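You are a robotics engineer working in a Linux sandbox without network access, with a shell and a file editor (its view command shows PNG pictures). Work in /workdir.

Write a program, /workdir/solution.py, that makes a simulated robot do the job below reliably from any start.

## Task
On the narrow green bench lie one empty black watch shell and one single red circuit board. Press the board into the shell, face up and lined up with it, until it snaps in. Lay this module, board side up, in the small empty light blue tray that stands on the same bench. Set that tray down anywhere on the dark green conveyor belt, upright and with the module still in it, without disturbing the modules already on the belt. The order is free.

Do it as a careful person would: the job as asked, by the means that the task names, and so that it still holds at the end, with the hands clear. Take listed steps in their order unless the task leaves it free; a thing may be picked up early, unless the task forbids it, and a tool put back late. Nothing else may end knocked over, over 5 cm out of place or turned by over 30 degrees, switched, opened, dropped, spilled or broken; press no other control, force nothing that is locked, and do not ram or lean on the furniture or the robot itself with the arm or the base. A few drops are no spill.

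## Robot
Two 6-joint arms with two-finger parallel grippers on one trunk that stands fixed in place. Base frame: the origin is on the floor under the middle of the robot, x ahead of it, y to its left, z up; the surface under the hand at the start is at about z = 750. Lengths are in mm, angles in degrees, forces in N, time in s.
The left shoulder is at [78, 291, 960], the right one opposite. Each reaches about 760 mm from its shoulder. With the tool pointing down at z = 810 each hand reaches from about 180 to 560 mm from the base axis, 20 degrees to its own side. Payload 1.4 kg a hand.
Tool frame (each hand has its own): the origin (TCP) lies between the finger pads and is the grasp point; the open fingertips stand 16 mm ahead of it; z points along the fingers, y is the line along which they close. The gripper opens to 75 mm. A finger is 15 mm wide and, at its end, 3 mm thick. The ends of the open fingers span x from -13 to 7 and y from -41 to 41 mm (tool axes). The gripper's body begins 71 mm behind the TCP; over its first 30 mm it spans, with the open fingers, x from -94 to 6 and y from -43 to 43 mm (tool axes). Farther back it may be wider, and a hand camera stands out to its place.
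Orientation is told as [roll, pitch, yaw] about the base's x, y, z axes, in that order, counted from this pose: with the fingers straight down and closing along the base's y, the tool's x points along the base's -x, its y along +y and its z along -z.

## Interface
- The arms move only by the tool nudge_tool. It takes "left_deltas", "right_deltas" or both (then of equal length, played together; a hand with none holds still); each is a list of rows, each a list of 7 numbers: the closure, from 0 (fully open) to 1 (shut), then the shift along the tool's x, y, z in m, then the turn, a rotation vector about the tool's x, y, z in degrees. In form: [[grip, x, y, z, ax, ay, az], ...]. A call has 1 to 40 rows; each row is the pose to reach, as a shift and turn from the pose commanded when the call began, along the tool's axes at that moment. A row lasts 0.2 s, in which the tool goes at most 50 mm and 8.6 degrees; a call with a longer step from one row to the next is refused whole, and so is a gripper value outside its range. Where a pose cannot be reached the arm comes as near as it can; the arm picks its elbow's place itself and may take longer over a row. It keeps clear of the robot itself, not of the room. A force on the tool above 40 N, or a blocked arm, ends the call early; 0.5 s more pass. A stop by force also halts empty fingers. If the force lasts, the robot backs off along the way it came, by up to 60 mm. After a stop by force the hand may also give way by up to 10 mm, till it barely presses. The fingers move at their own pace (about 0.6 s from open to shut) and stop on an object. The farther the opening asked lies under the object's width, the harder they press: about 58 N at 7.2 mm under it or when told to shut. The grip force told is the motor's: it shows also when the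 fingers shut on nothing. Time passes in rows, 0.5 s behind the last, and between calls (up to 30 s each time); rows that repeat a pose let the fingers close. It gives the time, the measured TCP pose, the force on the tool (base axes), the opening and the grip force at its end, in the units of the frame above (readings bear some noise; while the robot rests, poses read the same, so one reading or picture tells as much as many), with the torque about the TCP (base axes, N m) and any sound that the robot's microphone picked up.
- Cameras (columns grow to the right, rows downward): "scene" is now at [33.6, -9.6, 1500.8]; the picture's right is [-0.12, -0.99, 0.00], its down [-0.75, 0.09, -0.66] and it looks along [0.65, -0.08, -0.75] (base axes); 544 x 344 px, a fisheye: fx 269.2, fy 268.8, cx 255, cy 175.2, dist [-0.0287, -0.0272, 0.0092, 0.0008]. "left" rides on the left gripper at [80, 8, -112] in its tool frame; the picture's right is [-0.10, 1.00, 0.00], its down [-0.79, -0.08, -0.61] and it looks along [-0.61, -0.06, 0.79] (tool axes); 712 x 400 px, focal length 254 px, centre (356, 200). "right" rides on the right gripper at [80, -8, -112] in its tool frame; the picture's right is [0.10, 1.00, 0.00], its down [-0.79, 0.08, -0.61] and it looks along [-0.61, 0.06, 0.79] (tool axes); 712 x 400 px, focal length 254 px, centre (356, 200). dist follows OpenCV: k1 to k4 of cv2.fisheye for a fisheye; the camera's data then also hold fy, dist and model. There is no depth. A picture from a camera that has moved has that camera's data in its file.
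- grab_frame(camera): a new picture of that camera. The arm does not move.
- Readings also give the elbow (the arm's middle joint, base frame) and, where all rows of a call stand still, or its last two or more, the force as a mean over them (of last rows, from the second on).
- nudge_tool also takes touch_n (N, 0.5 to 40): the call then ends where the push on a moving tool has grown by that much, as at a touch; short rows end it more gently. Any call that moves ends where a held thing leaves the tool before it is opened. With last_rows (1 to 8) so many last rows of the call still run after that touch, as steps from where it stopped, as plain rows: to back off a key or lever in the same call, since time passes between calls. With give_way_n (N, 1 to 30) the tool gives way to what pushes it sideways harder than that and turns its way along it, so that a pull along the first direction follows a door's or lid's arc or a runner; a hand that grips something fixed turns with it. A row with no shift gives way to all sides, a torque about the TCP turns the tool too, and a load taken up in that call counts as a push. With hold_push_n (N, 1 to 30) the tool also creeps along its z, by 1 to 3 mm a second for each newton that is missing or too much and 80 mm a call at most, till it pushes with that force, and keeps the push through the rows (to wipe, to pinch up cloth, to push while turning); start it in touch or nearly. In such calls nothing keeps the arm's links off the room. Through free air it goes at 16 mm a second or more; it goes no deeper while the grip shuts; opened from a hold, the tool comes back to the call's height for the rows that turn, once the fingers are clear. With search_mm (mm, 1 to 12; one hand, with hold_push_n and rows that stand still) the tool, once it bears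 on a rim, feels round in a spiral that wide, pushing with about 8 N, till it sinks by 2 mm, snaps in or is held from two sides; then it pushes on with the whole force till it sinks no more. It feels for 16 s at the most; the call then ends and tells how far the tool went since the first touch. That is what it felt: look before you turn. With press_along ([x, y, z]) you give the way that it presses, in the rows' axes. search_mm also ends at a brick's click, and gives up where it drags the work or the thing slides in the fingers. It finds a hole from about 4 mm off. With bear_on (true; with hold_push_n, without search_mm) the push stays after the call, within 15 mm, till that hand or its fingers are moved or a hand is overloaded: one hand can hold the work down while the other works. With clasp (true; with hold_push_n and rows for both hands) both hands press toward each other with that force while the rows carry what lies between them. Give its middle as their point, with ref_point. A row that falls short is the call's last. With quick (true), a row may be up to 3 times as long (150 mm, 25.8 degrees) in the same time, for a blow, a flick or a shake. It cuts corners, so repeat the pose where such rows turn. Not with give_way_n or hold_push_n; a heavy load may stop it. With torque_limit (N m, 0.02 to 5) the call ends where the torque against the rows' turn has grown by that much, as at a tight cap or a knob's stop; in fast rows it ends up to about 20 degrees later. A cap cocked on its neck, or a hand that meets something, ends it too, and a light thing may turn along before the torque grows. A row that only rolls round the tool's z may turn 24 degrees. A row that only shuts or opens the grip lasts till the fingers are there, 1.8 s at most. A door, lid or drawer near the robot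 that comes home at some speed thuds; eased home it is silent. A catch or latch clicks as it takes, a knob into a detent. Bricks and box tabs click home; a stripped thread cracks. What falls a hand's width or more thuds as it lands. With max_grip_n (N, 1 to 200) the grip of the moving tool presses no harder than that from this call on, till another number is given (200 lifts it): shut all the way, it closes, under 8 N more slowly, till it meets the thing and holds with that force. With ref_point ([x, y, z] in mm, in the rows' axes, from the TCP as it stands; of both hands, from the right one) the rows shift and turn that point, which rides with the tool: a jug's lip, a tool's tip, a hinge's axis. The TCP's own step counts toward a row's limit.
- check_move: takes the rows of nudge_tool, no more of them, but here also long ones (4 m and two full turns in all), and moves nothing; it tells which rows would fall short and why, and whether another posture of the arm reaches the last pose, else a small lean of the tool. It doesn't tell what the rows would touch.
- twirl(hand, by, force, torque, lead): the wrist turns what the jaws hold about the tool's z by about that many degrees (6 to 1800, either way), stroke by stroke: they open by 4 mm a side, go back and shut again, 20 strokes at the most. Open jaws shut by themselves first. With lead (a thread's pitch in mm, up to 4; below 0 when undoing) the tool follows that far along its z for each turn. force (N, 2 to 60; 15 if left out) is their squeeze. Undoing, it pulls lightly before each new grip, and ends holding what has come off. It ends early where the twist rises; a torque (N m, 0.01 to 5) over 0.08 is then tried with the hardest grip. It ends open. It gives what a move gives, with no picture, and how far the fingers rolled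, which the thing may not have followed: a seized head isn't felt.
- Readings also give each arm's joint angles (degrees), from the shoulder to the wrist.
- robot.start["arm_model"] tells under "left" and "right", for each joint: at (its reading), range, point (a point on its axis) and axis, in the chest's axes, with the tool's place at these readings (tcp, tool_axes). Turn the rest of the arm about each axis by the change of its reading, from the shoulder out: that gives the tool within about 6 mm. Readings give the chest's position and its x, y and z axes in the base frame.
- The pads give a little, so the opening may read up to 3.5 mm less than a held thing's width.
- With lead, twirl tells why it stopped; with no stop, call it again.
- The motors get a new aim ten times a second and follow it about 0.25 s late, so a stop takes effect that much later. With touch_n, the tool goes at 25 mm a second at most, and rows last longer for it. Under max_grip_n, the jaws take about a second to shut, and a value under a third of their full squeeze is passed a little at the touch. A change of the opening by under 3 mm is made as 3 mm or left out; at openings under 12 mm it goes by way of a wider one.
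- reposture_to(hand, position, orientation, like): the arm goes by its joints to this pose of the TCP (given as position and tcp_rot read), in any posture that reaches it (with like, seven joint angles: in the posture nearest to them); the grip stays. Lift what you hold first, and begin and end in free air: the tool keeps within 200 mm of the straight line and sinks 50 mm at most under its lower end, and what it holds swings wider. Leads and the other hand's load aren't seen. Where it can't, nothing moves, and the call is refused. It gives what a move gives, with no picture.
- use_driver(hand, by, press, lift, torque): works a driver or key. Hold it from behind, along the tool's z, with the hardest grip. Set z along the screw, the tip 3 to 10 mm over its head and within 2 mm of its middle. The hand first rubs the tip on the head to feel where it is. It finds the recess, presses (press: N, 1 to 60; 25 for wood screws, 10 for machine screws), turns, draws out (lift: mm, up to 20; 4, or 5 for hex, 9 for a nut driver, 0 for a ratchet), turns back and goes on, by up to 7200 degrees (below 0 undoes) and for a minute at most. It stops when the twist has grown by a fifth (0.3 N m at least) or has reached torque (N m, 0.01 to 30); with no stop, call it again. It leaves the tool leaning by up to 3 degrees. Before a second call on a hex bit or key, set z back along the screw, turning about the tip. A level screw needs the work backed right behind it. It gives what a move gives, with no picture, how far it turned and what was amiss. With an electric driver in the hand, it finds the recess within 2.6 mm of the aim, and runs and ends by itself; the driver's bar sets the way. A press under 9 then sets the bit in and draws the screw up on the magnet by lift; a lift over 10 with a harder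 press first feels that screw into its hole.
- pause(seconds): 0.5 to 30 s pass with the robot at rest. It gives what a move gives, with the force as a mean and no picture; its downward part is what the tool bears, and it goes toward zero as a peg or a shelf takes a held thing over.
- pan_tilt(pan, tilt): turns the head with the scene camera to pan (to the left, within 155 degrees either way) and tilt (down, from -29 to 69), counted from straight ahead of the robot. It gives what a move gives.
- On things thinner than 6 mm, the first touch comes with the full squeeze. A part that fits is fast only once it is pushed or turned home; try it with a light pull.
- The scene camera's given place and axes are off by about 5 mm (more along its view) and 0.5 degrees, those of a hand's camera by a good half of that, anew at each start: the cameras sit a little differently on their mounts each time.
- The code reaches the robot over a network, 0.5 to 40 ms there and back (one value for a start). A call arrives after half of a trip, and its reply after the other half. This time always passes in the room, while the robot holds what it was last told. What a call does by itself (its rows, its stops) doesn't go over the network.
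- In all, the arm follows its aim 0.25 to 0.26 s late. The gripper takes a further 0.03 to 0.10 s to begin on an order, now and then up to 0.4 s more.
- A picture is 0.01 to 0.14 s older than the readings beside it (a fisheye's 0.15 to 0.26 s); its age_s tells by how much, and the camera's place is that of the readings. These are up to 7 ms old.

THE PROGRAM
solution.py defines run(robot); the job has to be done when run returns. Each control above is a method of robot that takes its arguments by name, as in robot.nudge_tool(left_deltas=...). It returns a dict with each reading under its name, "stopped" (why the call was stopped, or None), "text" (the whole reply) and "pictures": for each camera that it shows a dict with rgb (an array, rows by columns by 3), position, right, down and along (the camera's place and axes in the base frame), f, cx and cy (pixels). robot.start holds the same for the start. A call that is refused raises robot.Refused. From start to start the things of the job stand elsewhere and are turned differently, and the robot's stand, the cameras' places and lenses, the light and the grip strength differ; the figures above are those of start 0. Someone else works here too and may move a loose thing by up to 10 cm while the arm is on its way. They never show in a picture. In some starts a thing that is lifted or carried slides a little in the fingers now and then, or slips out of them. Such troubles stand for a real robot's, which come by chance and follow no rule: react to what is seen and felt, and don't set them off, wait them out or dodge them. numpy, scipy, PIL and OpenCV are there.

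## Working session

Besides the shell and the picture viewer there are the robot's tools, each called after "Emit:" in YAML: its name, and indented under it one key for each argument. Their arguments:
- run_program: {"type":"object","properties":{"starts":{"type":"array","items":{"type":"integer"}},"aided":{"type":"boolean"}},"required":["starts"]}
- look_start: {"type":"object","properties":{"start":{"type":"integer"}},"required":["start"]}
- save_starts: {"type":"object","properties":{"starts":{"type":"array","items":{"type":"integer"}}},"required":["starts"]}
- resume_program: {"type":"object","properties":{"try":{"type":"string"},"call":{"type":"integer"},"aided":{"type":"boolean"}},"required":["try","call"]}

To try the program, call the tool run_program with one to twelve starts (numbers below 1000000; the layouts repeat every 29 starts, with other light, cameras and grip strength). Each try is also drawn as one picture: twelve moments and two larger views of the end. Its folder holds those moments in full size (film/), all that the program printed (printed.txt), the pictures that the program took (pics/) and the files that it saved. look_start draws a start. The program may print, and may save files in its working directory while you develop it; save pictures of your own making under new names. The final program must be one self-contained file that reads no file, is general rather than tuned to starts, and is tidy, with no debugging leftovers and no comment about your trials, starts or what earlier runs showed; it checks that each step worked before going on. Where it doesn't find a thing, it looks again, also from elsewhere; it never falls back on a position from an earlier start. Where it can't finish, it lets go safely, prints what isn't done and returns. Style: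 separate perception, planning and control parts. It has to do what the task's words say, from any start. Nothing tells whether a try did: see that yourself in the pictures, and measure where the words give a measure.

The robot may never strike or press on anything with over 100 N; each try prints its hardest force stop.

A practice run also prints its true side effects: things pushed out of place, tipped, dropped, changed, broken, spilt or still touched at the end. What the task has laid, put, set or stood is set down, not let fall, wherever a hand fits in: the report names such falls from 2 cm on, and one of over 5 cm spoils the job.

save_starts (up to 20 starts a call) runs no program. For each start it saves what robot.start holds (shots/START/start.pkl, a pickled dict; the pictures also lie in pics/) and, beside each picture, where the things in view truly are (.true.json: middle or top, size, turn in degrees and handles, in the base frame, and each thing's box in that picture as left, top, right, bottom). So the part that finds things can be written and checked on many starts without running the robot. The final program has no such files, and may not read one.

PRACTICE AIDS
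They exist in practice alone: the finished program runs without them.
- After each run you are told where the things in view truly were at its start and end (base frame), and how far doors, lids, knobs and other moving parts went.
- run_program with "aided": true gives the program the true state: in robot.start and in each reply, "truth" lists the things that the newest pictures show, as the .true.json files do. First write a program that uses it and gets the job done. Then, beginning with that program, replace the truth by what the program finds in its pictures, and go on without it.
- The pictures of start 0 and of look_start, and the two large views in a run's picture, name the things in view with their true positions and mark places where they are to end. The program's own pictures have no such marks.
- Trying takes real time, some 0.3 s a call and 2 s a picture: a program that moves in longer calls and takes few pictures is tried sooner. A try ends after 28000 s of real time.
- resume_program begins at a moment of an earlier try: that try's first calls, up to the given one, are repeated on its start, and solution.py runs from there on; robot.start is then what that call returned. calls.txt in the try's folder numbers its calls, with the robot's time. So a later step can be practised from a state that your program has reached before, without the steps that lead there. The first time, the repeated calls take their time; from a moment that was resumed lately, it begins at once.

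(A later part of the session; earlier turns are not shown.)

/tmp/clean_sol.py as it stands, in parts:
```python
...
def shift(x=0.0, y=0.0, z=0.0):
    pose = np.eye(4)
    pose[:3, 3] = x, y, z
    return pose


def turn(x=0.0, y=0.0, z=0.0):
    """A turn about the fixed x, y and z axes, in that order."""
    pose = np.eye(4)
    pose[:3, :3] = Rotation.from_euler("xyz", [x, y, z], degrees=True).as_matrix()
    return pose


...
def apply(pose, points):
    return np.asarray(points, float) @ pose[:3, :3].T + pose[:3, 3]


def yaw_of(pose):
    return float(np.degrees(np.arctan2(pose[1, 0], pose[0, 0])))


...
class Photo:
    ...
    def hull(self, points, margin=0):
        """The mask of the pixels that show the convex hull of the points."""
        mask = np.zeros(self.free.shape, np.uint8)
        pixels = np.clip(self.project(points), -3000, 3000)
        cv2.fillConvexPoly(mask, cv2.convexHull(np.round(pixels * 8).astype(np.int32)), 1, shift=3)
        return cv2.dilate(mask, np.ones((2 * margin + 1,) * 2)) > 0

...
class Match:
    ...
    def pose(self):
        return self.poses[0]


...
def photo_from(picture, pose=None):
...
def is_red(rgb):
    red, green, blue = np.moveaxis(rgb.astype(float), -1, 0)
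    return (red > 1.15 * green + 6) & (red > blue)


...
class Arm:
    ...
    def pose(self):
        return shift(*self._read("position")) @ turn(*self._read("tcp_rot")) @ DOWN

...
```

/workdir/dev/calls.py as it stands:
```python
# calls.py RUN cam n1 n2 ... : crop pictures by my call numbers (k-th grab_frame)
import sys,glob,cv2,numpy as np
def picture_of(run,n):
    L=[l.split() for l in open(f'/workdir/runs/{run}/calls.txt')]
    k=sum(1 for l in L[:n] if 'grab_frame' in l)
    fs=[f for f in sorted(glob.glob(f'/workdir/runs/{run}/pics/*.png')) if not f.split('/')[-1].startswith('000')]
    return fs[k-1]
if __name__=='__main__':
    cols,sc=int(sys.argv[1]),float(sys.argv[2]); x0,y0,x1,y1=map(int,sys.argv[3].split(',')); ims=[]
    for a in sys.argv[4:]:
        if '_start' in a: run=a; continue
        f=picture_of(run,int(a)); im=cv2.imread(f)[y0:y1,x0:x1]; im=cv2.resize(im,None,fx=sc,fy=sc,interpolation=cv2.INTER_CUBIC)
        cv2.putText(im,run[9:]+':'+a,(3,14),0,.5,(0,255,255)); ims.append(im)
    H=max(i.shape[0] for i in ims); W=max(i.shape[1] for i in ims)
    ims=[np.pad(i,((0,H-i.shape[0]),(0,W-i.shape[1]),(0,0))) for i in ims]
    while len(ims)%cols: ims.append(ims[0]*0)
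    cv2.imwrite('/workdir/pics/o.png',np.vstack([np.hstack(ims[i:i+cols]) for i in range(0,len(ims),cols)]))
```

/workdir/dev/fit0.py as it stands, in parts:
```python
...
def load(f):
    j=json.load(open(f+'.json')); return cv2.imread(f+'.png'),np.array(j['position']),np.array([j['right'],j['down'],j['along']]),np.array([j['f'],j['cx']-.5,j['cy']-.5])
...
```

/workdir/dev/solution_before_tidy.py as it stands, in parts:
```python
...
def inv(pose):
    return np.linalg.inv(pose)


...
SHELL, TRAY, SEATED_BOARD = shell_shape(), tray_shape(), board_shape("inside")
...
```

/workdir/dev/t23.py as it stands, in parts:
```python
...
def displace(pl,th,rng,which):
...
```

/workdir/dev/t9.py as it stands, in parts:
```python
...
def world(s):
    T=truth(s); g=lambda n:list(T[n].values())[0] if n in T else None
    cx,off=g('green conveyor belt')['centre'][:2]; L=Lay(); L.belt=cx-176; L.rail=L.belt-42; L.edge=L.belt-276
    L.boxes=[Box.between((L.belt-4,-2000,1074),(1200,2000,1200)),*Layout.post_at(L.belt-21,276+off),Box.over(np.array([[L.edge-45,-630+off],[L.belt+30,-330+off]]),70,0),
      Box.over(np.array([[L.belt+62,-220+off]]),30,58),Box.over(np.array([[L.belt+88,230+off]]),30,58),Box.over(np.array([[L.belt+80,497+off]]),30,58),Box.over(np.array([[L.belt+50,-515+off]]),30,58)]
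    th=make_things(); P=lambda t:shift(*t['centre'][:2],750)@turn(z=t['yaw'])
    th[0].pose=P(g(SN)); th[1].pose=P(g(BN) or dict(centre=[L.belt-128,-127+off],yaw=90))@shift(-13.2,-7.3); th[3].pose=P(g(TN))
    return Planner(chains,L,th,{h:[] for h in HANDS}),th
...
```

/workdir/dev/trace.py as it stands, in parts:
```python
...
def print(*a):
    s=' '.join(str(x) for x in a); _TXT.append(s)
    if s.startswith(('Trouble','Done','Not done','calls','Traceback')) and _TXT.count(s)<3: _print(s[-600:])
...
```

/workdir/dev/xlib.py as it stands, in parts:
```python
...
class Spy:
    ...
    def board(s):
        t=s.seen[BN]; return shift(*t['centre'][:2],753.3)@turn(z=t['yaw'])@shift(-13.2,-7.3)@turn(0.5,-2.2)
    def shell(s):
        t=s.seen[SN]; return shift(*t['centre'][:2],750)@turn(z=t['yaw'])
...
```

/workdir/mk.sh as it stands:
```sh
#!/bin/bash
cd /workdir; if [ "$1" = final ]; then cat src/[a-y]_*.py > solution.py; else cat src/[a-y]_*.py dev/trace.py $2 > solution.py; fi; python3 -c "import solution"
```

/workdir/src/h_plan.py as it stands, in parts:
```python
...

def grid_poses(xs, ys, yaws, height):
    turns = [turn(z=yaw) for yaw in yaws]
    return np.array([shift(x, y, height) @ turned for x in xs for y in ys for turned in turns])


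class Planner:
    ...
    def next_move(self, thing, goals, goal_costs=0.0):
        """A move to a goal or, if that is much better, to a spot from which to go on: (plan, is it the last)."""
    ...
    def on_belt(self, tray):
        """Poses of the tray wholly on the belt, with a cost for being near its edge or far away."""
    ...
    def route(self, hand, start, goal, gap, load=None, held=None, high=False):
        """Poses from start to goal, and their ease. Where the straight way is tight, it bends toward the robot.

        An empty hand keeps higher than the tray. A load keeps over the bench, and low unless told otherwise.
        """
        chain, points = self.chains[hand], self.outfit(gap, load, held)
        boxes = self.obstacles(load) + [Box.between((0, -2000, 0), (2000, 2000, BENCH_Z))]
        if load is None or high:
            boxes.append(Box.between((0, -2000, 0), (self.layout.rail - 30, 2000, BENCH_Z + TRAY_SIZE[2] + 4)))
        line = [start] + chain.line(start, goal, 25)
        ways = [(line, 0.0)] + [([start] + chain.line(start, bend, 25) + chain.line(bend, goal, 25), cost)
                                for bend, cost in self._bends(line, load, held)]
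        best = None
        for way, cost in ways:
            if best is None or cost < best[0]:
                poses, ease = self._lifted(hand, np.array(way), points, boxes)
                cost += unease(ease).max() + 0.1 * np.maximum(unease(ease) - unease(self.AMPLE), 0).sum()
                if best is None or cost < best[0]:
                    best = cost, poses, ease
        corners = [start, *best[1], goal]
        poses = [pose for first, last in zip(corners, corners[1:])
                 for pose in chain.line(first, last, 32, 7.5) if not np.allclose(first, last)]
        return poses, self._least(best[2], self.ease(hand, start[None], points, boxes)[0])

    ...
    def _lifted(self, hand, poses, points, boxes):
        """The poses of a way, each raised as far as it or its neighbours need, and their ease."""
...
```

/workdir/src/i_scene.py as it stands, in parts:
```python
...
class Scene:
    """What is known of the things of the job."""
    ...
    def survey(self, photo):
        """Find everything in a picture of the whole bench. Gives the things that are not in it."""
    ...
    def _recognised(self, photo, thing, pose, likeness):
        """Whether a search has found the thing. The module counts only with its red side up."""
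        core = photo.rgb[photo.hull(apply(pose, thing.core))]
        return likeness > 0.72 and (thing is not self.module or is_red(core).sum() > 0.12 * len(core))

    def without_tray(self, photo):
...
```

View /workdir/pics/o.png

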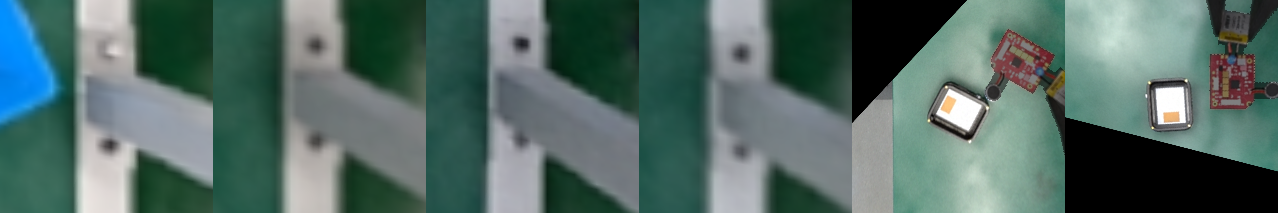

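```bash
cd /workdir && export OMP_NUM_THREADS=1 && cat > /tmp/e.py <<'EOF'
import os
os.chdir('/workdir')
def S(f,a,b):
    s=open(f).read(); assert s.count(a)==1,(f,a,s.count(a)); open(f,'w').write(s.replace(a,b))
S('src/i_scene.py','''The module counts only with its red side up."""''','''Board and module count only if they show their red face."""''')
S('src/i_scene.py','''        return likeness > 0.72 and (thing is not self.module or is_red(core).sum() > 0.12 * len(core))
''','''        return likeness > 0.72 and (thing in (self.shell, self.tray) or is_red(core).sum() > 0.12 * len(core))
''')
EOF
python3 /tmp/e.py && cd dev && cat > t35.py <<'EOF'
from replay import *
import json
def pic(p):
    j=json.load(open(p[:-4]+'.json')); j['rgb']=cv2.imread(p)[...,::-1].copy(); return j
R=[]
for run in sorted(glob.glob('/workdir/runs/0[23]*')):
    fs=sorted(glob.glob(run+'/pics/*scene.png'))
    if len(fs)<2 or run.split('/')[-1]<'020': continue
    j=pic(fs[1])
    if abs(j['along'][2]+.849)>.03: continue
    ph=photo_from(j); sc=Scene()
    try: miss=sc.survey(ph)
    except Trouble as e: print(run,e); continue
    if miss: print(run[-13:],'missing',[m.name for m in miss]); continue
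    L=sc.layout; red=lambda P:is_red(ph.rgb[ph.hull(apply(P,sc.board.core))]).mean()
    post=[b for b in L.boxes if b.half[0]==22]
    R.append((red(sc.board.pose),max(red(shift(*b.pose[:2,3],750)@shift(0,y)) for b in post for y in (-25,0,25)) if post else 0,len(post)))
R=np.array(R); print(len(R),R.min(0),R.max(0))
EOF
timeout 570 python3 t35.py; cd ..; ./mk.sh
```

```text
92 [0.81 0.   1.  ] [1. 0. 2.]
```

Emit:
run_program:
  starts: [229,230,231,232,234,235,236,237,238,239,240,241]

```text
start 229: the program ran to its end; ended at 187 s after 167 calls; force stops 0; side effects: none; picture: runs/032_start229/film.png
truly, at the start (base frame, mm): wet-glued watch module middle [371.0, -42.0, 755.0], turned 22.0 degrees; small light blue tray top [382.0, 251.0, 754.0], turned 50.0 degrees; small light blue tray middle [382.0, 251.0, 774.0], turned 50.0 degrees; green conveyor belt middle [716.0, 0.0, 711.0], turned 90.0 degrees; wet-glued red circuit board middle [412.0, -127.0, 754.0], turned 90.0 degrees; red circuit board middle [324.0, -386.0, 792.0], turned 118.0 degrees; red circuit board middle [285.0, -389.0, 786.0], turned 68.0 degrees; red circuit board middle [293.0, -378.0, 779.0], turned 26.0 degrees; red circuit board middle [360.0, -397.0, 786.0], turned 84.0 degrees; red circuit board middle [382.0, -396.0, 782.0], turned 158.0 degrees; red circuit board middle [279.0, -404.0, 794.0], turned -158.0 degrees; fitted red circuit board middle [619.0, 223.0, 752.0], turned -94.0 degrees; red circuit board middle [305.0, -420.0, 789.0], turned 23.0 degrees; red circuit board middle [302.0, -412.0, 783.0], turned -45.0 degrees; red circuit board middle [303.0, -426.0, 786.0], turned -60.0 degrees; black watch module middle [628.0, 236.0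, 751.0], turned -94.0 degrees
truly, at the end (base frame, mm): wet-glued watch module middle [650.0, 53.0, 755.0], turned -80.0 degrees; small light blue tray top [630.0, 38.0, 750.0], turned 80.0 degrees; small light blue tray middle [630.0, 38.0, 770.0], turned 80.0 degrees; green conveyor belt middle [716.0, 0.0, 711.0], turned 90.0 degrees; red circuit board middle [284.0, -493.0, 796.0], turned 111.0 degrees; red circuit board middle [269.0, -519.0, 781.0], turned -176.0 degrees; red circuit board middle [279.0, -404.0, 794.0], turned -158.0 degrees; red circuit board middle [299.0, -483.0, 786.0], turned 137.0 degrees; red circuit board middle [276.0, -520.0, 776.0], turned -163.0 degrees; red circuit board middle [298.0, -479.0, 780.0], turned 11.0 degrees; red circuit board middle [303.0, -426.0, 786.0], turned -60.0 degrees; red circuit board middle [285.0, -389.0, 786.0], turned 68.0 degrees; red circuit board middle [305.0, -420.0, 789.0], turned 23.0 degrees; red circuit board middle [302.0, -412.0, 783.0], turned -45.0 degrees; red circuit board middle [313.0, -522.0, 788.0], turned -104.0 degrees; red circuit board middle [301.0, -436.0, 775.0], turned -57.0 degrees
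Done: the tray stands on the belt with the module in it.
calls 167 t 187.0 cpu 32

start 230: the program ran to its end; ended at 204 s after 178 calls; force stops 0; side effects: none; picture: runs/032_start230/film.png
truly, at the start (base frame, mm): wet-glued watch module middle [422.0, -107.0, 755.0], turned 133.0 degrees; small light blue tray top [347.0, 170.0, 754.0], turned -22.0 degrees; small light blue tray middle [347.0, 170.0, 774.0], turned -22.0 degrees; green conveyor belt middle [666.0, -50.0, 711.0], turned 90.0 degrees; wet-glued red circuit board middle [362.0, -177.0, 754.0], turned 90.0 degrees; fitted red circuit board middle [569.0, 173.0, 752.0], turned -94.0 degrees; red circuit board middle [274.0, -436.0, 792.0], turned 118.0 degrees; black watch module middle [578.0, 186.0, 751.0], turned -94.0 degrees; red circuit board middle [243.0, -428.0, 779.0], turned 26.0 degrees; red circuit board middle [235.0, -439.0, 786.0], turned 68.0 degrees; red circuit board middle [332.0, -446.0, 782.0], turned 158.0 degrees; red circuit board middle [310.0, -447.0, 786.0], turned 84.0 degrees; fitted red circuit board middle [551.0, -258.0, 758.0], turned 125.0 degrees; red circuit board middle [229.0, -454.0, 794.0], turned -158.0 degrees; black charger block middle [611.0, 104.0, 1164.0], turned 90.0 degrees; red circuit board middle [349.0, -463.0, 801.0], turned 38.0 degrees
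truly, at the end (base frame, mm): wet-glued watch module middle [627.0, -62.0, 755.0], turned 129.0 degrees; small light blue tray top [617.0, -58.0, 750.0], turned -50.0 degrees; small light blue tray middle [617.0, -58.0, 770.0], turned -50.0 degrees; green conveyor belt middle [666.0, -50.0, 711.0], turned 90.0 degrees; red circuit board middle [229.0, -454.0, 794.0], turned -158.0 degrees; red circuit board middle [235.0, -439.0, 786.0], turned 68.0 degrees; red circuit board middle [253.0, -476.0, 786.0], turned -60.0 degrees; red circuit board middle [255.0, -470.0, 789.0], turned 23.0 degrees; red circuit board middle [252.0, -462.0, 783.0], turned -45.0 degrees; red circuit board middle [234.0, -543.0, 796.0], turned 111.0 degrees; red circuit board middle [274.0, -436.0, 792.0], turned 118.0 degrees; red circuit board middle [251.0, -486.0, 775.0], turned -57.0 degrees; red circuit board middle [249.0, -533.0, 786.0], turned 137.0 degrees; red circuit board middle [243.0, -428.0, 779.0], turned 26.0 degrees; red circuit board middle [248.0, -529.0, 780.0], turned 11.0 degrees; red circuit board middle [219.0, -569.0, 781.0], turned -176.0 degrees
Done: the tray stands on the belt with the module in it.
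calls 178 t 204.0 cpu 36

start 231: the program ran to its end; ended at 215 s after 182 calls; force stops 0; side effects: none; picture: runs/032_start231/film.png
truly, at the start (base frame, mm): wet-glued watch module middle [413.0, -73.0, 755.0], turned 8.0 degrees; small light blue tray top [346.0, 194.0, 754.0], turned 96.0 degrees; small light blue tray middle [346.0, 194.0, 774.0], turned 96.0 degrees; green conveyor belt middle [666.0, -50.0, 711.0], turned 90.0 degrees; wet-glued red circuit board middle [362.0, -177.0, 754.0], turned 90.0 degrees; red circuit board middle [274.0, -436.0, 792.0], turned 118.0 degrees; fitted red circuit board middle [569.0, 173.0, 752.0], turned -94.0 degrees; red circuit board middle [243.0, -428.0, 779.0], turned 26.0 degrees; red circuit board middle [235.0, -439.0, 786.0], turned 68.0 degrees; red circuit board middle [332.0, -446.0, 782.0], turned 158.0 degrees; red circuit board middle [310.0, -447.0, 786.0], turned 84.0 degrees; black watch module middle [578.0, 186.0, 751.0], turned -94.0 degrees; red circuit board middle [229.0, -454.0, 794.0], turned -158.0 degrees; red circuit board middle [349.0, -463.0, 801.0], turned 38.0 degrees; fitted red circuit board middle [551.0, -258.0, 758.0], turned 125.0 degrees; red circuit board middle [255.0, -470.0, 789.0], turned 23.0 degrees
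truly, at the end (base frame, mm): wet-glued watch module middle [634.0, 34.0, 755.0], turned -134.0 degrees; small light blue tray top [623.0, 13.0, 750.0], turned 45.0 degrees; small light blue tray middle [623.0, 13.0, 770.0], turned 45.0 degrees; green conveyor belt middle [666.0, -50.0, 711.0], turned 90.0 degrees; red circuit board middle [229.0, -454.0, 794.0], turned -158.0 degrees; red circuit board middle [235.0, -439.0, 786.0], turned 68.0 degrees; red circuit board middle [253.0, -476.0, 786.0], turned -60.0 degrees; red circuit board middle [255.0, -470.0, 789.0], turned 23.0 degrees; red circuit board middle [274.0, -436.0, 792.0], turned 118.0 degrees; red circuit board middle [252.0, -462.0, 783.0], turned -45.0 degrees; red circuit board middle [243.0, -428.0, 779.0], turned 26.0 degrees; red circuit board middle [251.0, -486.0, 775.0], turned -57.0 degrees; red circuit board middle [234.0, -543.0, 796.0], turned 111.0 degrees; red circuit board middle [249.0, -533.0, 786.0], turned 137.0 degrees; red circuit board middle [248.0, -529.0, 780.0], turned 11.0 degrees; red circuit board middle [308.0, -494.0, 789.0], turned -180.0 degrees
Done: the tray stands on the belt with the module in it.
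calls 182 t 214.6 cpu 37

start 232: the program ran to its end; ended at 226 s after 189 calls; force stops 0; side effects: none; picture: runs/032_start232/film.png
truly, at the start (base frame, mm): wet-glued watch module middle [258.0, -46.0, 755.0], turned 126.0 degrees; small light blue tray top [294.0, 184.0, 754.0], turned 165.0 degrees; small light blue tray middle [294.0, 184.0, 774.0], turned 165.0 degrees; green conveyor belt middle [665.0, 0.0, 711.0], turned 90.0 degrees; wet-glued red circuit board middle [363.0, -127.0, 754.0], turned 90.0 degrees; red circuit board middle [274.0, -386.0, 792.0], turned 118.0 degrees; red circuit board middle [243.0, -378.0, 779.0], turned 26.0 degrees; red circuit board middle [235.0, -389.0, 786.0], turned 68.0 degrees; red circuit board middle [332.0, -396.0, 782.0], turned 158.0 degrees; red circuit board middle [310.0, -397.0, 786.0], turned 84.0 degrees; red circuit board middle [349.0, -412.0, 801.0], turned 38.0 degrees; red circuit board middle [229.0, -404.0, 794.0], turned -158.0 degrees; red circuit board middle [255.0, -420.0, 789.0], turned 23.0 degrees; red circuit board middle [252.0, -412.0, 783.0], turned -45.0 degrees; red circuit board middle [253.0, -426.0, 786.0], turned -60.0 degrees; red circuit board middle [337.0, -418.0, 785.0], turned -24.0 degrees
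truly, at the end (base frame, mm): wet-glued watch module middle [634.0, 41.0, 755.0], turned -134.0 degrees; small light blue tray top [620.0, 20.0, 750.0], turned 46.0 degrees; small light blue tray middle [620.0, 20.0, 770.0], turned 46.0 degrees; green conveyor belt middle [665.0, 0.0, 711.0], turned 90.0 degrees; red circuit board middle [234.0, -493.0, 796.0], turned 111.0 degrees; red circuit board middle [249.0, -483.0, 786.0], turned 137.0 degrees; red circuit board middle [229.0, -404.0, 794.0], turned -158.0 degrees; red circuit board middle [219.0, -519.0, 781.0], turned -176.0 degrees; red circuit board middle [253.0, -426.0, 786.0], turned -60.0 degrees; red circuit board middle [249.0, -479.0, 780.0], turned 11.0 degrees; red circuit board middle [226.0, -520.0, 776.0], turned -163.0 degrees; red circuit board middle [255.0, -420.0, 789.0], turned 23.0 degrees; red circuit board middle [263.0, -521.0, 788.0], turned -104.0 degrees; red circuit board middle [252.0, -412.0, 783.0], turned -45.0 degrees; red circuit board middle [251.0, -435.0, 775.0], turned -57.0 degrees; red circuit board middle [235.0, -389.0, 786.0], turned 68.0 degrees
Done: the tray stands on the belt with the module in it.
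calls 189 t 226.3 cpu 38

start 234: the program ran to its end; ended at 185 s after 150 calls; force stops 0; side effects: none; picture: runs/032_start234/film.png
truly, at the start (base frame, mm): wet-glued watch module middle [314.0, -89.0, 755.0], turned -4.0 degrees; small light blue tray top [381.0, 60.0, 754.0], turned -100.0 degrees; small light blue tray middle [381.0, 60.0, 774.0], turned -100.0 degrees; green conveyor belt middle [716.0, 0.0, 711.0], turned 90.0 degrees; wet-glued red circuit board middle [412.0, -127.0, 754.0], turned 90.0 degrees; red circuit board middle [324.0, -386.0, 792.0], turned 118.0 degrees; red circuit board middle [382.0, -396.0, 782.0], turned 158.0 degrees; red circuit board middle [360.0, -397.0, 786.0], turned 84.0 degrees; red circuit board middle [293.0, -378.0, 779.0], turned 26.0 degrees; red circuit board middle [285.0, -389.0, 786.0], turned 68.0 degrees; red circuit board middle [399.0, -413.0, 801.0], turned 38.0 degrees; red circuit board middle [387.0, -418.0, 785.0], turned -24.0 degrees; red circuit board middle [279.0, -404.0, 794.0], turned -158.0 degrees; red circuit board middle [442.0, -410.0, 782.0], turned 144.0 degrees; red circuit board middle [305.0, -420.0, 789.0], turned 23.0 degrees; red circuit board middle [303.0, -426.0, 786.0], turned -60.0 degrees
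truly, at the end (base frame, mm): wet-glued watch module middle [613.0, 95.0, 755.0], turned -102.0 degrees; small light blue tray top [617.0, 67.0, 750.0], turned -98.0 degrees; small light blue tray middle [617.0, 67.0, 770.0], turned -98.0 degrees; green conveyor belt middle [716.0, 0.0, 711.0], turned 90.0 degrees; red circuit board middle [284.0, -493.0, 796.0], turned 111.0 degrees; red circuit board middle [269.0, -519.0, 781.0], turned -176.0 degrees; red circuit board middle [279.0, -404.0, 794.0], turned -158.0 degrees; red circuit board middle [299.0, -483.0, 786.0], turned 137.0 degrees; red circuit board middle [276.0, -520.0, 776.0], turned -163.0 degrees; red circuit board middle [298.0, -479.0, 780.0], turned 11.0 degrees; red circuit board middle [303.0, -426.0, 786.0], turned -60.0 degrees; red circuit board middle [285.0, -389.0, 786.0], turned 68.0 degrees; red circuit board middle [305.0, -420.0, 789.0], turned 23.0 degrees; red circuit board middle [302.0, -412.0, 783.0], turned -45.0 degrees; red circuit board middle [313.0, -522.0, 788.0], turned -104.0 degrees; red circuit board middle [301.0, -436.0, 775.0], turned -57.0 degrees
Trouble: the tray is no longer where it was
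Done: the tray stands on the belt with the module in it.
calls 150 t 184.7 cpu 35

start 235: the program ran to its end; ended at 208 s after 208 calls; force stops 0; side effects: none; picture: runs/032_start235/film.png
truly, at the start (base frame, mm): wet-glued watch module middle [471.0, -196.0, 755.0], turned 157.0 degrees; small light blue tray top [400.0, 25.0, 754.0], turned 144.0 degrees; small light blue tray middle [400.0, 25.0, 774.0], turned 144.0 degrees; green conveyor belt middle [716.0, -50.0, 711.0], turned 90.0 degrees; wet-glued red circuit board middle [412.0, -177.0, 754.0], turned 90.0 degrees; red circuit board middle [324.0, -436.0, 792.0], turned 118.0 degrees; red circuit board middle [285.0, -439.0, 786.0], turned 68.0 degrees; red circuit board middle [293.0, -428.0, 779.0], turned 26.0 degrees; red circuit board middle [382.0, -446.0, 782.0], turned 158.0 degrees; red circuit board middle [360.0, -447.0, 786.0], turned 84.0 degrees; red circuit board middle [279.0, -454.0, 794.0], turned -158.0 degrees; red circuit board middle [399.0, -463.0, 801.0], turned 38.0 degrees; red circuit board middle [305.0, -470.0, 789.0], turned 23.0 degrees; red circuit board middle [303.0, -476.0, 786.0], turned -60.0 degrees; red circuit board middle [302.0, -462.0, 783.0], turned -45.0 degrees; red circuit board middle [387.0, -468.0, 785.0], turned -24.0 degrees
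truly, at the end (base frame, mm): wet-glued watch module middle [640.0, -110.0, 755.0], turned 100.0 degrees; small light blue tray top [635.0, -91.0, 750.0], turned 100.0 degrees; small light blue tray middle [635.0, -91.0, 770.0], turned 100.0 degrees; green conveyor belt middle [716.0, -50.0, 711.0], turned 90.0 degrees; red circuit board middle [279.0, -454.0, 794.0], turned -158.0 degrees; red circuit board middle [285.0, -439.0, 786.0], turned 68.0 degrees; red circuit board middle [284.0, -543.0, 796.0], turned 111.0 degrees; red circuit board middle [303.0, -476.0, 786.0], turned -60.0 degrees; red circuit board middle [305.0, -470.0, 789.0], turned 23.0 degrees; red circuit board middle [302.0, -462.0, 783.0], turned -45.0 degrees; red circuit board middle [293.0, -428.0, 779.0], turned 26.0 degrees; red circuit board middle [324.0, -436.0, 792.0], turned 118.0 degrees; red circuit board middle [299.0, -533.0, 786.0], turned 137.0 degrees; red circuit board middle [301.0, -486.0, 775.0], turned -57.0 degrees; red circuit board middle [269.0, -569.0, 781.0], turned -176.0 degrees; red circuit board middle [298.0, -529.0, 780.0], turned 11.0 degrees
Done: the tray stands on the belt with the module in it.
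calls 208 t 207.7 cpu 35

start 236: the program ran to its end; ended at 202 s after 163 calls; force stops 0; side effects: none; picture: runs/032_start236/film.png
truly, at the start (base frame, mm): wet-glued watch module middle [363.0, -24.0, 755.0], turned 12.0 degrees; small light blue tray top [359.0, 113.0, 754.0], turned 43.0 degrees; small light blue tray middle [359.0, 113.0, 774.0], turned 43.0 degrees; green conveyor belt middle [715.0, 0.0, 711.0], turned 90.0 degrees; wet-glued red circuit board middle [413.0, -127.0, 754.0], turned 90.0 degrees; red circuit board middle [285.0, -389.0, 786.0], turned 68.0 degrees; red circuit board middle [324.0, -386.0, 792.0], turned 118.0 degrees; red circuit board middle [293.0, -378.0, 779.0], turned 26.0 degrees; red circuit board middle [279.0, -404.0, 794.0], turned -158.0 degrees; fitted red circuit board middle [619.0, 223.0, 752.0], turned -94.0 degrees; red circuit board middle [360.0, -397.0, 786.0], turned 84.0 degrees; red circuit board middle [305.0, -420.0, 789.0], turned 23.0 degrees; red circuit board middle [302.0, -412.0, 783.0], turned -45.0 degrees; red circuit board middle [382.0, -396.0, 782.0], turned 158.0 degrees; red circuit board middle [303.0, -426.0, 786.0], turned -60.0 degrees; red circuit board middle [399.0, -412.0, 801.0], turned 38.0 degrees
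truly, at the end (base frame, mm): wet-glued watch module middle [652.0, 6.0, 755.0], turned 81.0 degrees; small light blue tray top [636.0, 63.0, 750.0], turned -99.0 degrees; small light blue tray middle [636.0, 63.0, 770.0], turned -99.0 degrees; green conveyor belt middle [715.0, 0.0, 711.0], turned 90.0 degrees; red circuit board middle [284.0, -493.0, 796.0], turned 111.0 degrees; red circuit board middle [279.0, -404.0, 794.0], turned -158.0 degrees; red circuit board middle [269.0, -519.0, 781.0], turned -176.0 degrees; red circuit board middle [299.0, -483.0, 786.0], turned 137.0 degrees; red circuit board middle [276.0, -520.0, 776.0], turned -163.0 degrees; red circuit board middle [303.0, -426.0, 786.0], turned -60.0 degrees; red circuit board middle [285.0, -389.0, 786.0], turned 68.0 degrees; red circuit board middle [299.0, -479.0, 780.0], turned 11.0 degrees; red circuit board middle [305.0, -420.0, 789.0], turned 23.0 degrees; red circuit board middle [302.0, -412.0, 783.0], turned -45.0 degrees; red circuit board middle [301.0, -435.0, 775.0], turned -57.0 degrees; red circuit board middle [313.0, -521.0, 788.0], turned -104.0 degrees
Done: the tray stands on the belt with the module in it.
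calls 163 t 202.2 cpu 35

start 237: the program ran to its end; ended at 208 s after 187 calls; force stops 0; side effects: none; picture: runs/032_start237/film.png
truly, at the start (base frame, mm): wet-glued watch module middle [303.0, -119.0, 755.0], turned -121.0 degrees; small light blue tray top [321.0, 50.0, 754.0], turned 99.0 degrees; small light blue tray middle [321.0, 50.0, 774.0], turned 99.0 degrees; green conveyor belt middle [666.0, 0.0, 711.0], turned 90.0 degrees; wet-glued red circuit board middle [362.0, -127.0, 754.0], turned 90.0 degrees; red circuit board middle [274.0, -386.0, 792.0], turned 118.0 degrees; red circuit board middle [243.0, -378.0, 779.0], turned 26.0 degrees; red circuit board middle [235.0, -389.0, 786.0], turned 68.0 degrees; red circuit board middle [332.0, -396.0, 782.0], turned 158.0 degrees; red circuit board middle [310.0, -397.0, 786.0], turned 84.0 degrees; red circuit board middle [229.0, -404.0, 794.0], turned -158.0 degrees; red circuit board middle [349.0, -413.0, 801.0], turned 38.0 degrees; red circuit board middle [255.0, -420.0, 789.0], turned 23.0 degrees; red circuit board middle [253.0, -426.0, 786.0], turned -60.0 degrees; red circuit board middle [252.0, -412.0, 783.0], turned -45.0 degrees; red circuit board middle [337.0, -418.0, 785.0], turned -24.0 degrees
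truly, at the end (base frame, mm): wet-glued watch module middle [597.0, 45.0, 755.0], turned 60.0 degrees; small light blue tray top [603.0, 67.0, 750.0], turned 60.0 degrees; small light blue tray middle [603.0, 67.0, 770.0], turned 60.0 degrees; green conveyor belt middle [666.0, 0.0, 711.0], turned 90.0 degrees; red circuit board middle [234.0, -493.0, 796.0], turned 111.0 degrees; red circuit board middle [229.0, -404.0, 794.0], turned -158.0 degrees; red circuit board middle [249.0, -483.0, 786.0], turned 137.0 degrees; red circuit board middle [219.0, -519.0, 781.0], turned -176.0 degrees; red circuit board middle [253.0, -426.0, 786.0], turned -60.0 degrees; red circuit board middle [248.0, -479.0, 780.0], turned 11.0 degrees; red circuit board middle [255.0, -420.0, 789.0], turned 23.0 degrees; red circuit board middle [226.0, -520.0, 776.0], turned -163.0 degrees; red circuit board middle [252.0, -412.0, 783.0], turned -45.0 degrees; red circuit board middle [251.0, -436.0, 775.0], turned -57.0 degrees; red circuit board middle [263.0, -522.0, 788.0], turned -104.0 degrees; red circuit board middle [235.0, -389.0, 786.0], turned 68.0 degrees
Done: the tray stands on the belt with the module in it.
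calls 187 t 207.7 cpu 36

start 238: the program ran to its end; ended at 238 s after 208 calls; force stops 0; side effects: none; picture: runs/032_start238/film.png
truly, at the start (base frame, mm): wet-glued watch module middle [381.0, -60.0, 755.0], turned 163.0 degrees; small light blue tray top [336.0, 160.0, 754.0], turned 99.0 degrees; small light blue tray middle [336.0, 160.0, 774.0], turned 99.0 degrees; green conveyor belt middle [666.0, -50.0, 711.0], turned 90.0 degrees; wet-glued red circuit board middle [362.0, -177.0, 754.0], turned 90.0 degrees; fitted red circuit board middle [569.0, 173.0, 752.0], turned -94.0 degrees; black watch module middle [578.0, 186.0, 751.0], turned -94.0 degrees; red circuit board middle [274.0, -436.0, 792.0], turned 118.0 degrees; red circuit board middle [235.0, -439.0, 786.0], turned 68.0 degrees; red circuit board middle [243.0, -428.0, 779.0], turned 26.0 degrees; red circuit board middle [332.0, -446.0, 782.0], turned 158.0 degrees; red circuit board middle [310.0, -447.0, 786.0], turned 84.0 degrees; black charger block middle [611.0, 104.0, 1164.0], turned 90.0 degrees; red circuit board middle [229.0, -454.0, 794.0], turned -158.0 degrees; red circuit board middle [349.0, -463.0, 801.0], turned 38.0 degrees; red circuit board middle [255.0, -470.0, 789.0], turned 23.0 degrees
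truly, at the end (base frame, mm): wet-glued watch module middle [644.0, 38.0, 755.0], turned -143.0 degrees; small light blue tray top [628.0, 11.0, 750.0], turned 41.0 degrees; small light blue tray middle [628.0, 11.0, 770.0], turned 41.0 degrees; green conveyor belt middle [666.0, -50.0, 711.0], turned 90.0 degrees; red circuit board middle [229.0, -454.0, 794.0], turned -158.0 degrees; red circuit board middle [235.0, -439.0, 786.0], turned 68.0 degrees; red circuit board middle [253.0, -476.0, 786.0], turned -60.0 degrees; red circuit board middle [255.0, -470.0, 789.0], turned 23.0 degrees; red circuit board middle [274.0, -436.0, 792.0], turned 118.0 degrees; red circuit board middle [252.0, -462.0, 783.0], turned -45.0 degrees; red circuit board middle [243.0, -428.0, 779.0], turned 26.0 degrees; red circuit board middle [251.0, -486.0, 775.0], turned -57.0 degrees; red circuit board middle [234.0, -543.0, 796.0], turned 111.0 degrees; red circuit board middle [249.0, -533.0, 786.0], turned 137.0 degrees; red circuit board middle [248.0, -529.0, 780.0], turned 11.0 degrees; red circuit board middle [308.0, -494.0, 789.0], turned -180.0 degrees
Done: the tray stands on the belt with the module in it.
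calls 208 t 238.3 cpu 40

start 239: the program ran to its end; ended at 216 s after 188 calls; force stops 0; side effects: none; picture: runs/032_start239/film.png
truly, at the start (base frame, mm): wet-glued watch module middle [316.0, -192.0, 755.0], turned -156.0 degrees; small light blue tray top [309.0, -18.0, 754.0], turned 102.0 degrees; small light blue tray middle [309.0, -18.0, 774.0], turned 102.0 degrees; green conveyor belt middle [666.0, -150.0, 711.0], turned 90.0 degrees; wet-glued red circuit board middle [362.0, -277.0, 754.0], turned 90.0 degrees; red circuit board middle [274.0, -536.0, 792.0], turned 118.0 degrees; red circuit board middle [243.0, -528.0, 779.0], turned 26.0 degrees; red circuit board middle [235.0, -539.0, 786.0], turned 68.0 degrees; red circuit board middle [332.0, -546.0, 782.0], turned 158.0 degrees; red circuit board middle [310.0, -547.0, 786.0], turned 84.0 degrees; fitted red circuit board middle [551.0, -358.0, 758.0], turned 125.0 degrees; red circuit board middle [349.0, -563.0, 801.0], turned 38.0 degrees; red circuit board middle [229.0, -554.0, 794.0], turned -158.0 degrees; black watch module middle [553.0, -373.0, 751.0], turned 125.0 degrees; red circuit board middle [255.0, -570.0, 789.0], turned 23.0 degrees; red circuit board middle [252.0, -562.0, 783.0], turned -45.0 degrees
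truly, at the end (base frame, mm): wet-glued watch module middle [575.0, -190.0, 755.0], turned -5.0 degrees; small light blue tray top [596.0, -192.0, 750.0], turned -5.0 degrees; small light blue tray middle [596.0, -192.0, 770.0], turned -5.0 degrees; green conveyor belt middle [666.0, -150.0, 711.0], turned 90.0 degrees; red circuit board middle [235.0, -539.0, 786.0], turned 68.0 degrees; red circuit board middle [274.0, -536.0, 792.0], turned 118.0 degrees; red circuit board middle [229.0, -554.0, 794.0], turned -158.0 degrees; red circuit board middle [243.0, -528.0, 779.0], turned 26.0 degrees; red circuit board middle [255.0, -570.0, 789.0], turned 23.0 degrees; red circuit board middle [253.0, -576.0, 786.0], turned -60.0 degrees; red circuit board middle [252.0, -562.0, 783.0], turned -45.0 degrees; red circuit board middle [251.0, -586.0, 775.0], turned -57.0 degrees; red circuit board middle [310.0, -547.0, 786.0], turned 84.0 degrees; red circuit board middle [332.0, -546.0, 782.0], turned 158.0 degrees; black tweezers middle [300.0, 400.0, 755.0], turned 90.0 degrees; red circuit board middle [349.0, -563.0, 801.0], turned 38.0 degrees
Done: the tray stands on the belt with the module in it.
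calls 188 t 215.8 cpu 37

start 240: the program ran to its end; ended at 260 s after 246 calls; force stops 0; side effects: none; picture: runs/032_start240/film.png
truly, at the start (base frame, mm): wet-glued watch module middle [324.0, -47.0, 755.0], turned 143.0 degrees; small light blue tray top [410.0, 177.0, 754.0], turned -110.0 degrees; small light blue tray middle [410.0, 177.0, 774.0], turned -110.0 degrees; green conveyor belt middle [716.0, 0.0, 711.0], turned 90.0 degrees; wet-glued red circuit board middle [412.0, -127.0, 754.0], turned 90.0 degrees; red circuit board middle [324.0, -386.0, 792.0], turned 118.0 degrees; red circuit board middle [293.0, -378.0, 779.0], turned 26.0 degrees; red circuit board middle [285.0, -389.0, 786.0], turned 68.0 degrees; red circuit board middle [382.0, -396.0, 782.0], turned 158.0 degrees; red circuit board middle [360.0, -397.0, 786.0], turned 84.0 degrees; red circuit board middle [399.0, -413.0, 801.0], turned 38.0 degrees; red circuit board middle [279.0, -404.0, 794.0], turned -158.0 degrees; red circuit board middle [387.0, -418.0, 785.0], turned -24.0 degrees; red circuit board middle [305.0, -420.0, 789.0], turned 23.0 degrees; red circuit board middle [303.0, -426.0, 786.0], turned -60.0 degrees; red circuit board middle [302.0, -412.0, 783.0], turned -45.0 degrees
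truly, at the end (base frame, mm): wet-glued watch module middle [632.0, 88.0, 755.0], turned -98.0 degrees; small light blue tray top [633.0, 63.0, 750.0], turned -98.0 degrees; small light blue tray middle [633.0, 63.0, 770.0], turned -98.0 degrees; green conveyor belt middle [716.0, 0.0, 711.0], turned 90.0 degrees; red circuit board middle [284.0, -493.0, 796.0], turned 111.0 degrees; red circuit board middle [269.0, -519.0, 781.0], turned -176.0 degrees; red circuit board middle [279.0, -404.0, 794.0], turned -158.0 degrees; red circuit board middle [299.0, -483.0, 786.0], turned 137.0 degrees; red circuit board middle [276.0, -520.0, 776.0], turned -163.0 degrees; red circuit board middle [298.0, -479.0, 780.0], turned 11.0 degrees; red circuit board middle [303.0, -426.0, 786.0], turned -60.0 degrees; red circuit board middle [285.0, -389.0, 786.0], turned 68.0 degrees; red circuit board middle [305.0, -420.0, 789.0], turned 23.0 degrees; red circuit board middle [302.0, -412.0, 783.0], turned -45.0 degrees; red circuit board middle [313.0, -522.0, 788.0], turned -104.0 degrees; red circuit board middle [301.0, -436.0, 775.0], turned -57.0 degrees
Done: the tray stands on the belt with the module in it.
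calls 246 t 260.4 cpu 38

start 241: the program ran to its end; ended at 212 s after 182 calls; force stops 0; side effects: none; picture: runs/032_start241/film.png
truly, at the start (base frame, mm): wet-glued watch module middle [404.0, -81.0, 755.0], turned -118.0 degrees; small light blue tray top [370.0, 152.0, 754.0], turned 65.0 degrees; small light blue tray middle [370.0, 152.0, 774.0], turned 65.0 degrees; green conveyor belt middle [716.0, -50.0, 711.0], turned 90.0 degrees; wet-glued red circuit board middle [413.0, -177.0, 754.0], turned 90.0 degrees; red circuit board middle [324.0, -436.0, 792.0], turned 118.0 degrees; red circuit board middle [285.0, -439.0, 786.0], turned 68.0 degrees; red circuit board middle [293.0, -428.0, 779.0], turned 26.0 degrees; black charger block middle [661.0, 104.0, 1164.0], turned 90.0 degrees; red circuit board middle [360.0, -447.0, 786.0], turned 84.0 degrees; red circuit board middle [279.0, -454.0, 794.0], turned -158.0 degrees; red circuit board middle [382.0, -446.0, 782.0], turned 158.0 degrees; black charging puck middle [661.0, 110.0, 1180.0], turned 82.0 degrees; red circuit board middle [305.0, -470.0, 789.0], turned 23.0 degrees; red circuit board middle [302.0, -462.0, 783.0], turned -45.0 degrees; fitted red circuit board middle [619.0, 173.0, 752.0], turned -94.0 degrees
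truly, at the end (base frame, mm): wet-glued watch module middle [612.0, 23.0, 755.0], turned -99.0 degrees; small light blue tray top [615.0, -5.0, 750.0], turned 80.0 degrees; small light blue tray middle [615.0, -5.0, 770.0], turned 80.0 degrees; green conveyor belt middle [716.0, -50.0, 711.0], turned 90.0 degrees; red circuit board middle [279.0, -454.0, 794.0], turned -158.0 degrees; red circuit board middle [285.0, -439.0, 786.0], turned 68.0 degrees; red circuit board middle [284.0, -543.0, 796.0], turned 111.0 degrees; red circuit board middle [303.0, -476.0, 786.0], turned -60.0 degrees; red circuit board middle [305.0, -470.0, 789.0], turned 23.0 degrees; red circuit board middle [302.0, -462.0, 783.0], turned -45.0 degrees; red circuit board middle [299.0, -533.0, 786.0], turned 137.0 degrees; red circuit board middle [269.0, -569.0, 781.0], turned -176.0 degrees; red circuit board middle [293.0, -428.0, 779.0], turned 26.0 degrees; red circuit board middle [324.0, -436.0, 792.0], turned 118.0 degrees; red circuit board middle [301.0, -485.0, 775.0], turned -57.0 degrees; red circuit board middle [299.0, -529.0, 780.0], turned 11.0 degrees
Done: the tray stands on the belt with the module in it.
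calls 182 t 212.2 cpu 36
```

```bash
cd /workdir; grep -n "leant\|!!" runs/032*/trace.txt | grep -v "\['heard: snap'\]" | cut -c1-220; grep -c "heard: snap" runs/032*/trace.txt | cut -d: -f2 | tr '\n' ' '; echo; grep -c "lower_into" runs/032*/trace.txt | cut -d: -f2 | tr '\n' ' '; echo; sed -n '/lay_in_tray/,$p' runs/032_start236/trace.txt | tail -26 | cut -c1-125
```

```text
1 1 1 1 1 1 1 1 1 1 1 1 
2 1 1 1 1 3 1 1 1 1 5 1 
    search 129 head tray (351.4,115.4,750.0 t0.0,0.0 y-140.0) l0.93
    search 129 head tray (359.9,108.5,750.0 t0.0,0.0 y-140.0) l0.91
    search 129 head module (528.4,303.4,750.0 t0.0,0.0 y-10.0) l0.62
    search 129 head module (368.3,131.8,754.0 t0.0,0.0 y-140.0) l0.95
    route left (587.5,69.1,811.0 t10.8,-19.9 y-104.8) 48 e11
>> 129 t147 carry tray left (639.2,60.0,746.0 t0.0,0.0 y80.0) c0.22 
>> 129 t147 pick tray left  
    route left (393.6,68.3,861.0 t4.5,22.2 y35.2) 34 e12
    slide 134 (355.4,113.9,750.0 t0.0,0.0 y-140.0) 0.89
    fit 134 tray (356.7,116.4,749.9 t3.2,-0.8 y-138.0) moved [-2.6 -1.1 -0.1 -2.8 -1.9  2. ]
    fit 137 tray (358.6,116.8,750.2 t2.4,-0.4 y-137.9) moved [-1.6  1.   0.3  0.9  0.3  0.1]
    fit 139 tray (359.3,116.3,750.2 t2.5,-0.4 y-137.9) moved [-0.2  0.8  0.  -0.  -0.  -0. ]
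    shut 140 5.5
    fit 142 tray (359.8,116.2,764.7 t2.5,-0.1 y-137.8) moved [ 0.1  0.1 -0.1  0.1 -0.2  0.1]
    route left (590.3,69.4,805.9 t11.2,-20.0 y-105.0) 57 e11
    fit 147 tray (634.5,64.8,760.9 t1.0,-1.7 y80.4) moved [ 0.  -0.1  0.  -0.1 -0.5  0. ]
>> 147 t182 set_down  
    touch True 12.5 [-5.0, 0.9, 2.7]
>> 159 t193 survey 
    route left (200.0,460.0,960.0 t0.0,0.0 y-150.0) 28 e10
    search 163 head tray (636.3,61.5,750.0 t0.0,0.0 y-100.0) l0.91
    search 163 head tray (633.3,54.6,750.0 t0.0,0.0 y-100.0) l0.92
    search 163 head module (528.4,303.4,750.0 t0.0,0.0 y-10.0) l0.63
    search 163 head module (650.3,2.0,754.0 t0.0,0.0 y80.0) l0.86
Done: the tray stands on the belt with the module in it.
calls 163 t 202.2 cpu 35
```

View /workdir/runs/032_start236/film.png

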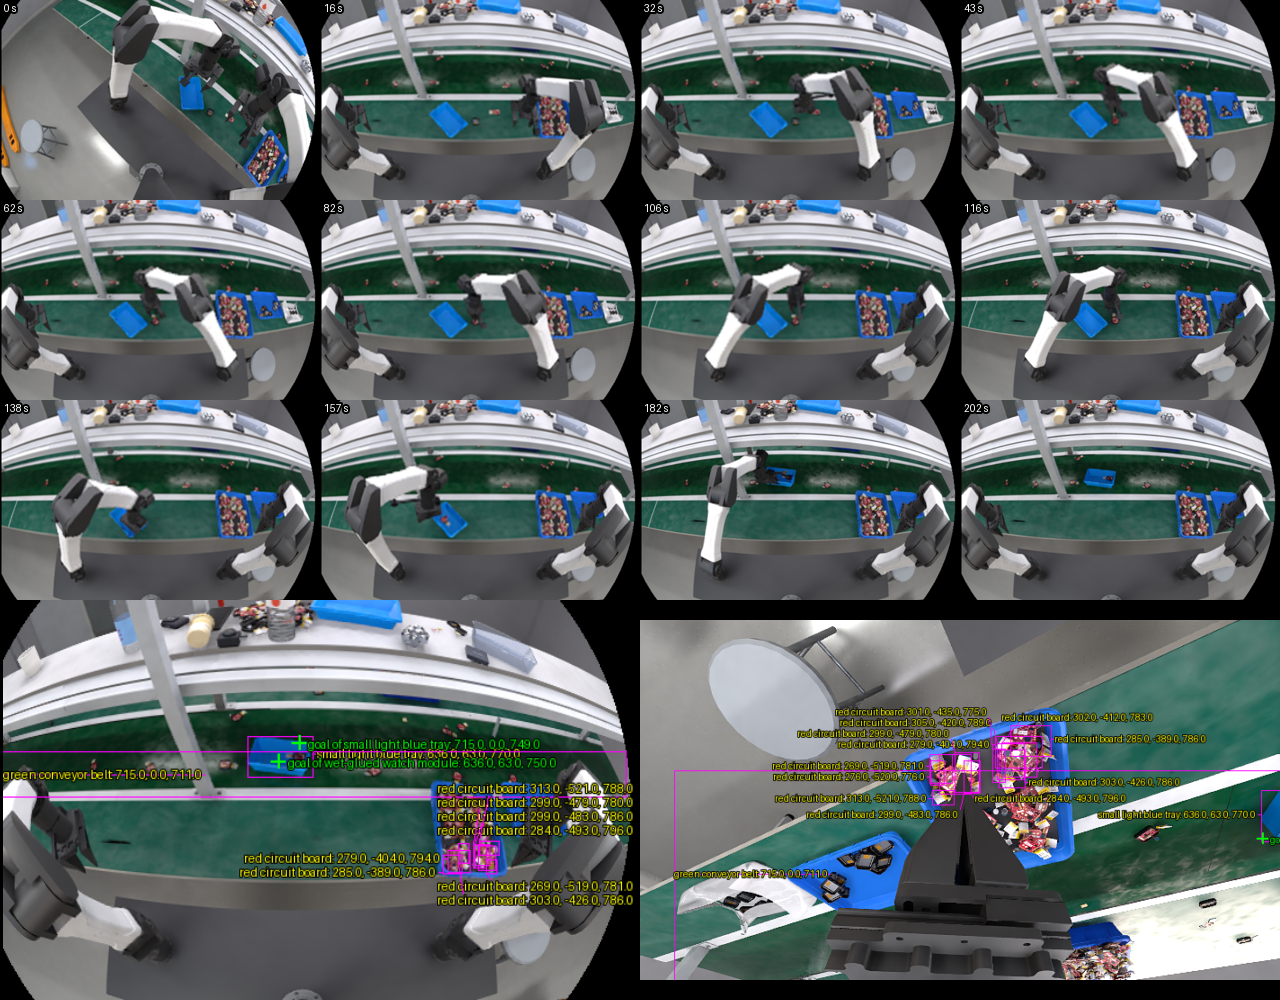

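```bash
cd /workdir && export OMP_NUM_THREADS=1 && cd dev && cat > t36.py <<'EOF'
from t23 import *
k=int(sys.argv[1]); rng=np.random.default_rng(k); o=[]
for s in range(29):
    pl,th=world(s); shell,board,module,tray=th
    if k and not displace(pl,th,rng,3): continue
    shell.pose=board.pose=module.pose=None; r=f'{s}:'
    for _ in range(3):
        p,last=pl.next_move(tray,*pl.on_belt(tray)); held=inv(p.grasp)
        P,e=pl.route(p.hand,shift(z=20)@tray.pose@p.grasp,shift(z=22)@p.goal@p.grasp,6.5,tray,held); Q=np.array(P)@held
        r+=' c%.2f e%.0f tilt%.0f n%d h%.0f'%(p.cost,e,np.degrees(np.arccos(np.clip(Q[:,2,2].min(),-1,1))),len(P),Q[:,2,3].max()-750); tray.pose=p.goal
        if last: break
    print(r,flush=True)
EOF
(timeout 500 python3 t36.py 1 > /tmp/a1.txt 2>&1 &); sleep 3; timeout 500 python3 t36.py 0 > /tmp/a0.txt; while pgrep -f t36.py >/dev/null; do sleep 2; done
cd .. && cat > /tmp/e.py <<'EOF'
import os
os.chdir('/workdir')
def S(f,a,b):
    s=open(f).read(); assert s.count(a)==1,(f,a,s.count(a)); open(f,'w').write(s.replace(a,b))
S('src/h_plan.py','''def grid_poses(''','''def upright(tools, held):
    """Tool poses, each turned about its TCP so that what it holds is level."""
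    poses = np.array([turn(z=yaw_of(tool @ held)) @ inv(held) for tool in tools])
    poses[:, :3, 3] = tools[:, :3, 3]
    return poses


def grid_poses(''')
S('src/h_plan.py','''                poses, ease = self._lifted(hand, np.array(way), points, boxes)
''','''                way = np.array(way)
                if load and load.shape is TRAY:
                    way[1:] = upright(way[1:], held)
                poses, ease = self._lifted(hand, way, points, boxes)
''')
S('src/h_plan.py','''A load keeps over the bench, and low unless told otherwise.
''','''A load keeps over the bench, and low unless told otherwise.
        The tray keeps level.
''')
EOF
python3 /tmp/e.py && cd dev && { (timeout 250 python3 t36.py 1 > /tmp/b1.txt 2>&1 &); sleep 3; timeout 250 python3 t36.py 0 > /tmp/b0.txt; while pgrep -f t36.py >/dev/null; do sleep 2; done; }; for k in 0 1; do paste -d'|' /tmp/a$k.txt /tmp/b$k.txt | awk -F'|' '{split($1,a," "); split($2,b," "); t=substr(a[4],5)+0; d=substr(a[2],2)-substr(b[2],2); if (t>5 || d>0.03 || d<-0.03 || length(a)>6 || length(b)>6) print}'; wc -l < /tmp/b$k.txt; done
```

```text
0: c0.17 e15 tilt10 n31 h39|0: c0.17 e15 tilt0 n37 h26
1: c0.55 e7 tilt14 n36 h43|1: c0.55 e7 tilt0 n36 h25
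4: c0.20 e13 tilt26 n56 h66|4: c0.22 e14 tilt0 n21 h26
18: c0.28 e13 tilt22 n42 h60|18: c0.28 e12 tilt0 n43 h25
29
4: c0.26 e13 tilt27 n48 h69|4: c0.26 e9 tilt0 n48 h25
6: c0.31 e13 tilt18 n38 h54|6: c0.31 e11 tilt0 n38 h25
17: c0.23 e11 tilt9 n28 h38|17: c0.23 e11 tilt0 n31 h36
18: c0.29 e13 tilt25 n43 h65|18: c0.29 e7 tilt0 n58 h25
19: c0.21 e14 tilt20 n41 h58|19: c0.21 e12 tilt0 n44 h36
26: c0.21 e10 tilt6 n20 h42|26: c0.21 e10 tilt0 n20 h42
28: c0.29 e13 tilt19 n38 h55|28: c0.29 e12 tilt0 n39 h25
29
```

```bash
cd /workdir && ./mk.sh
```

```text
(no output)
```

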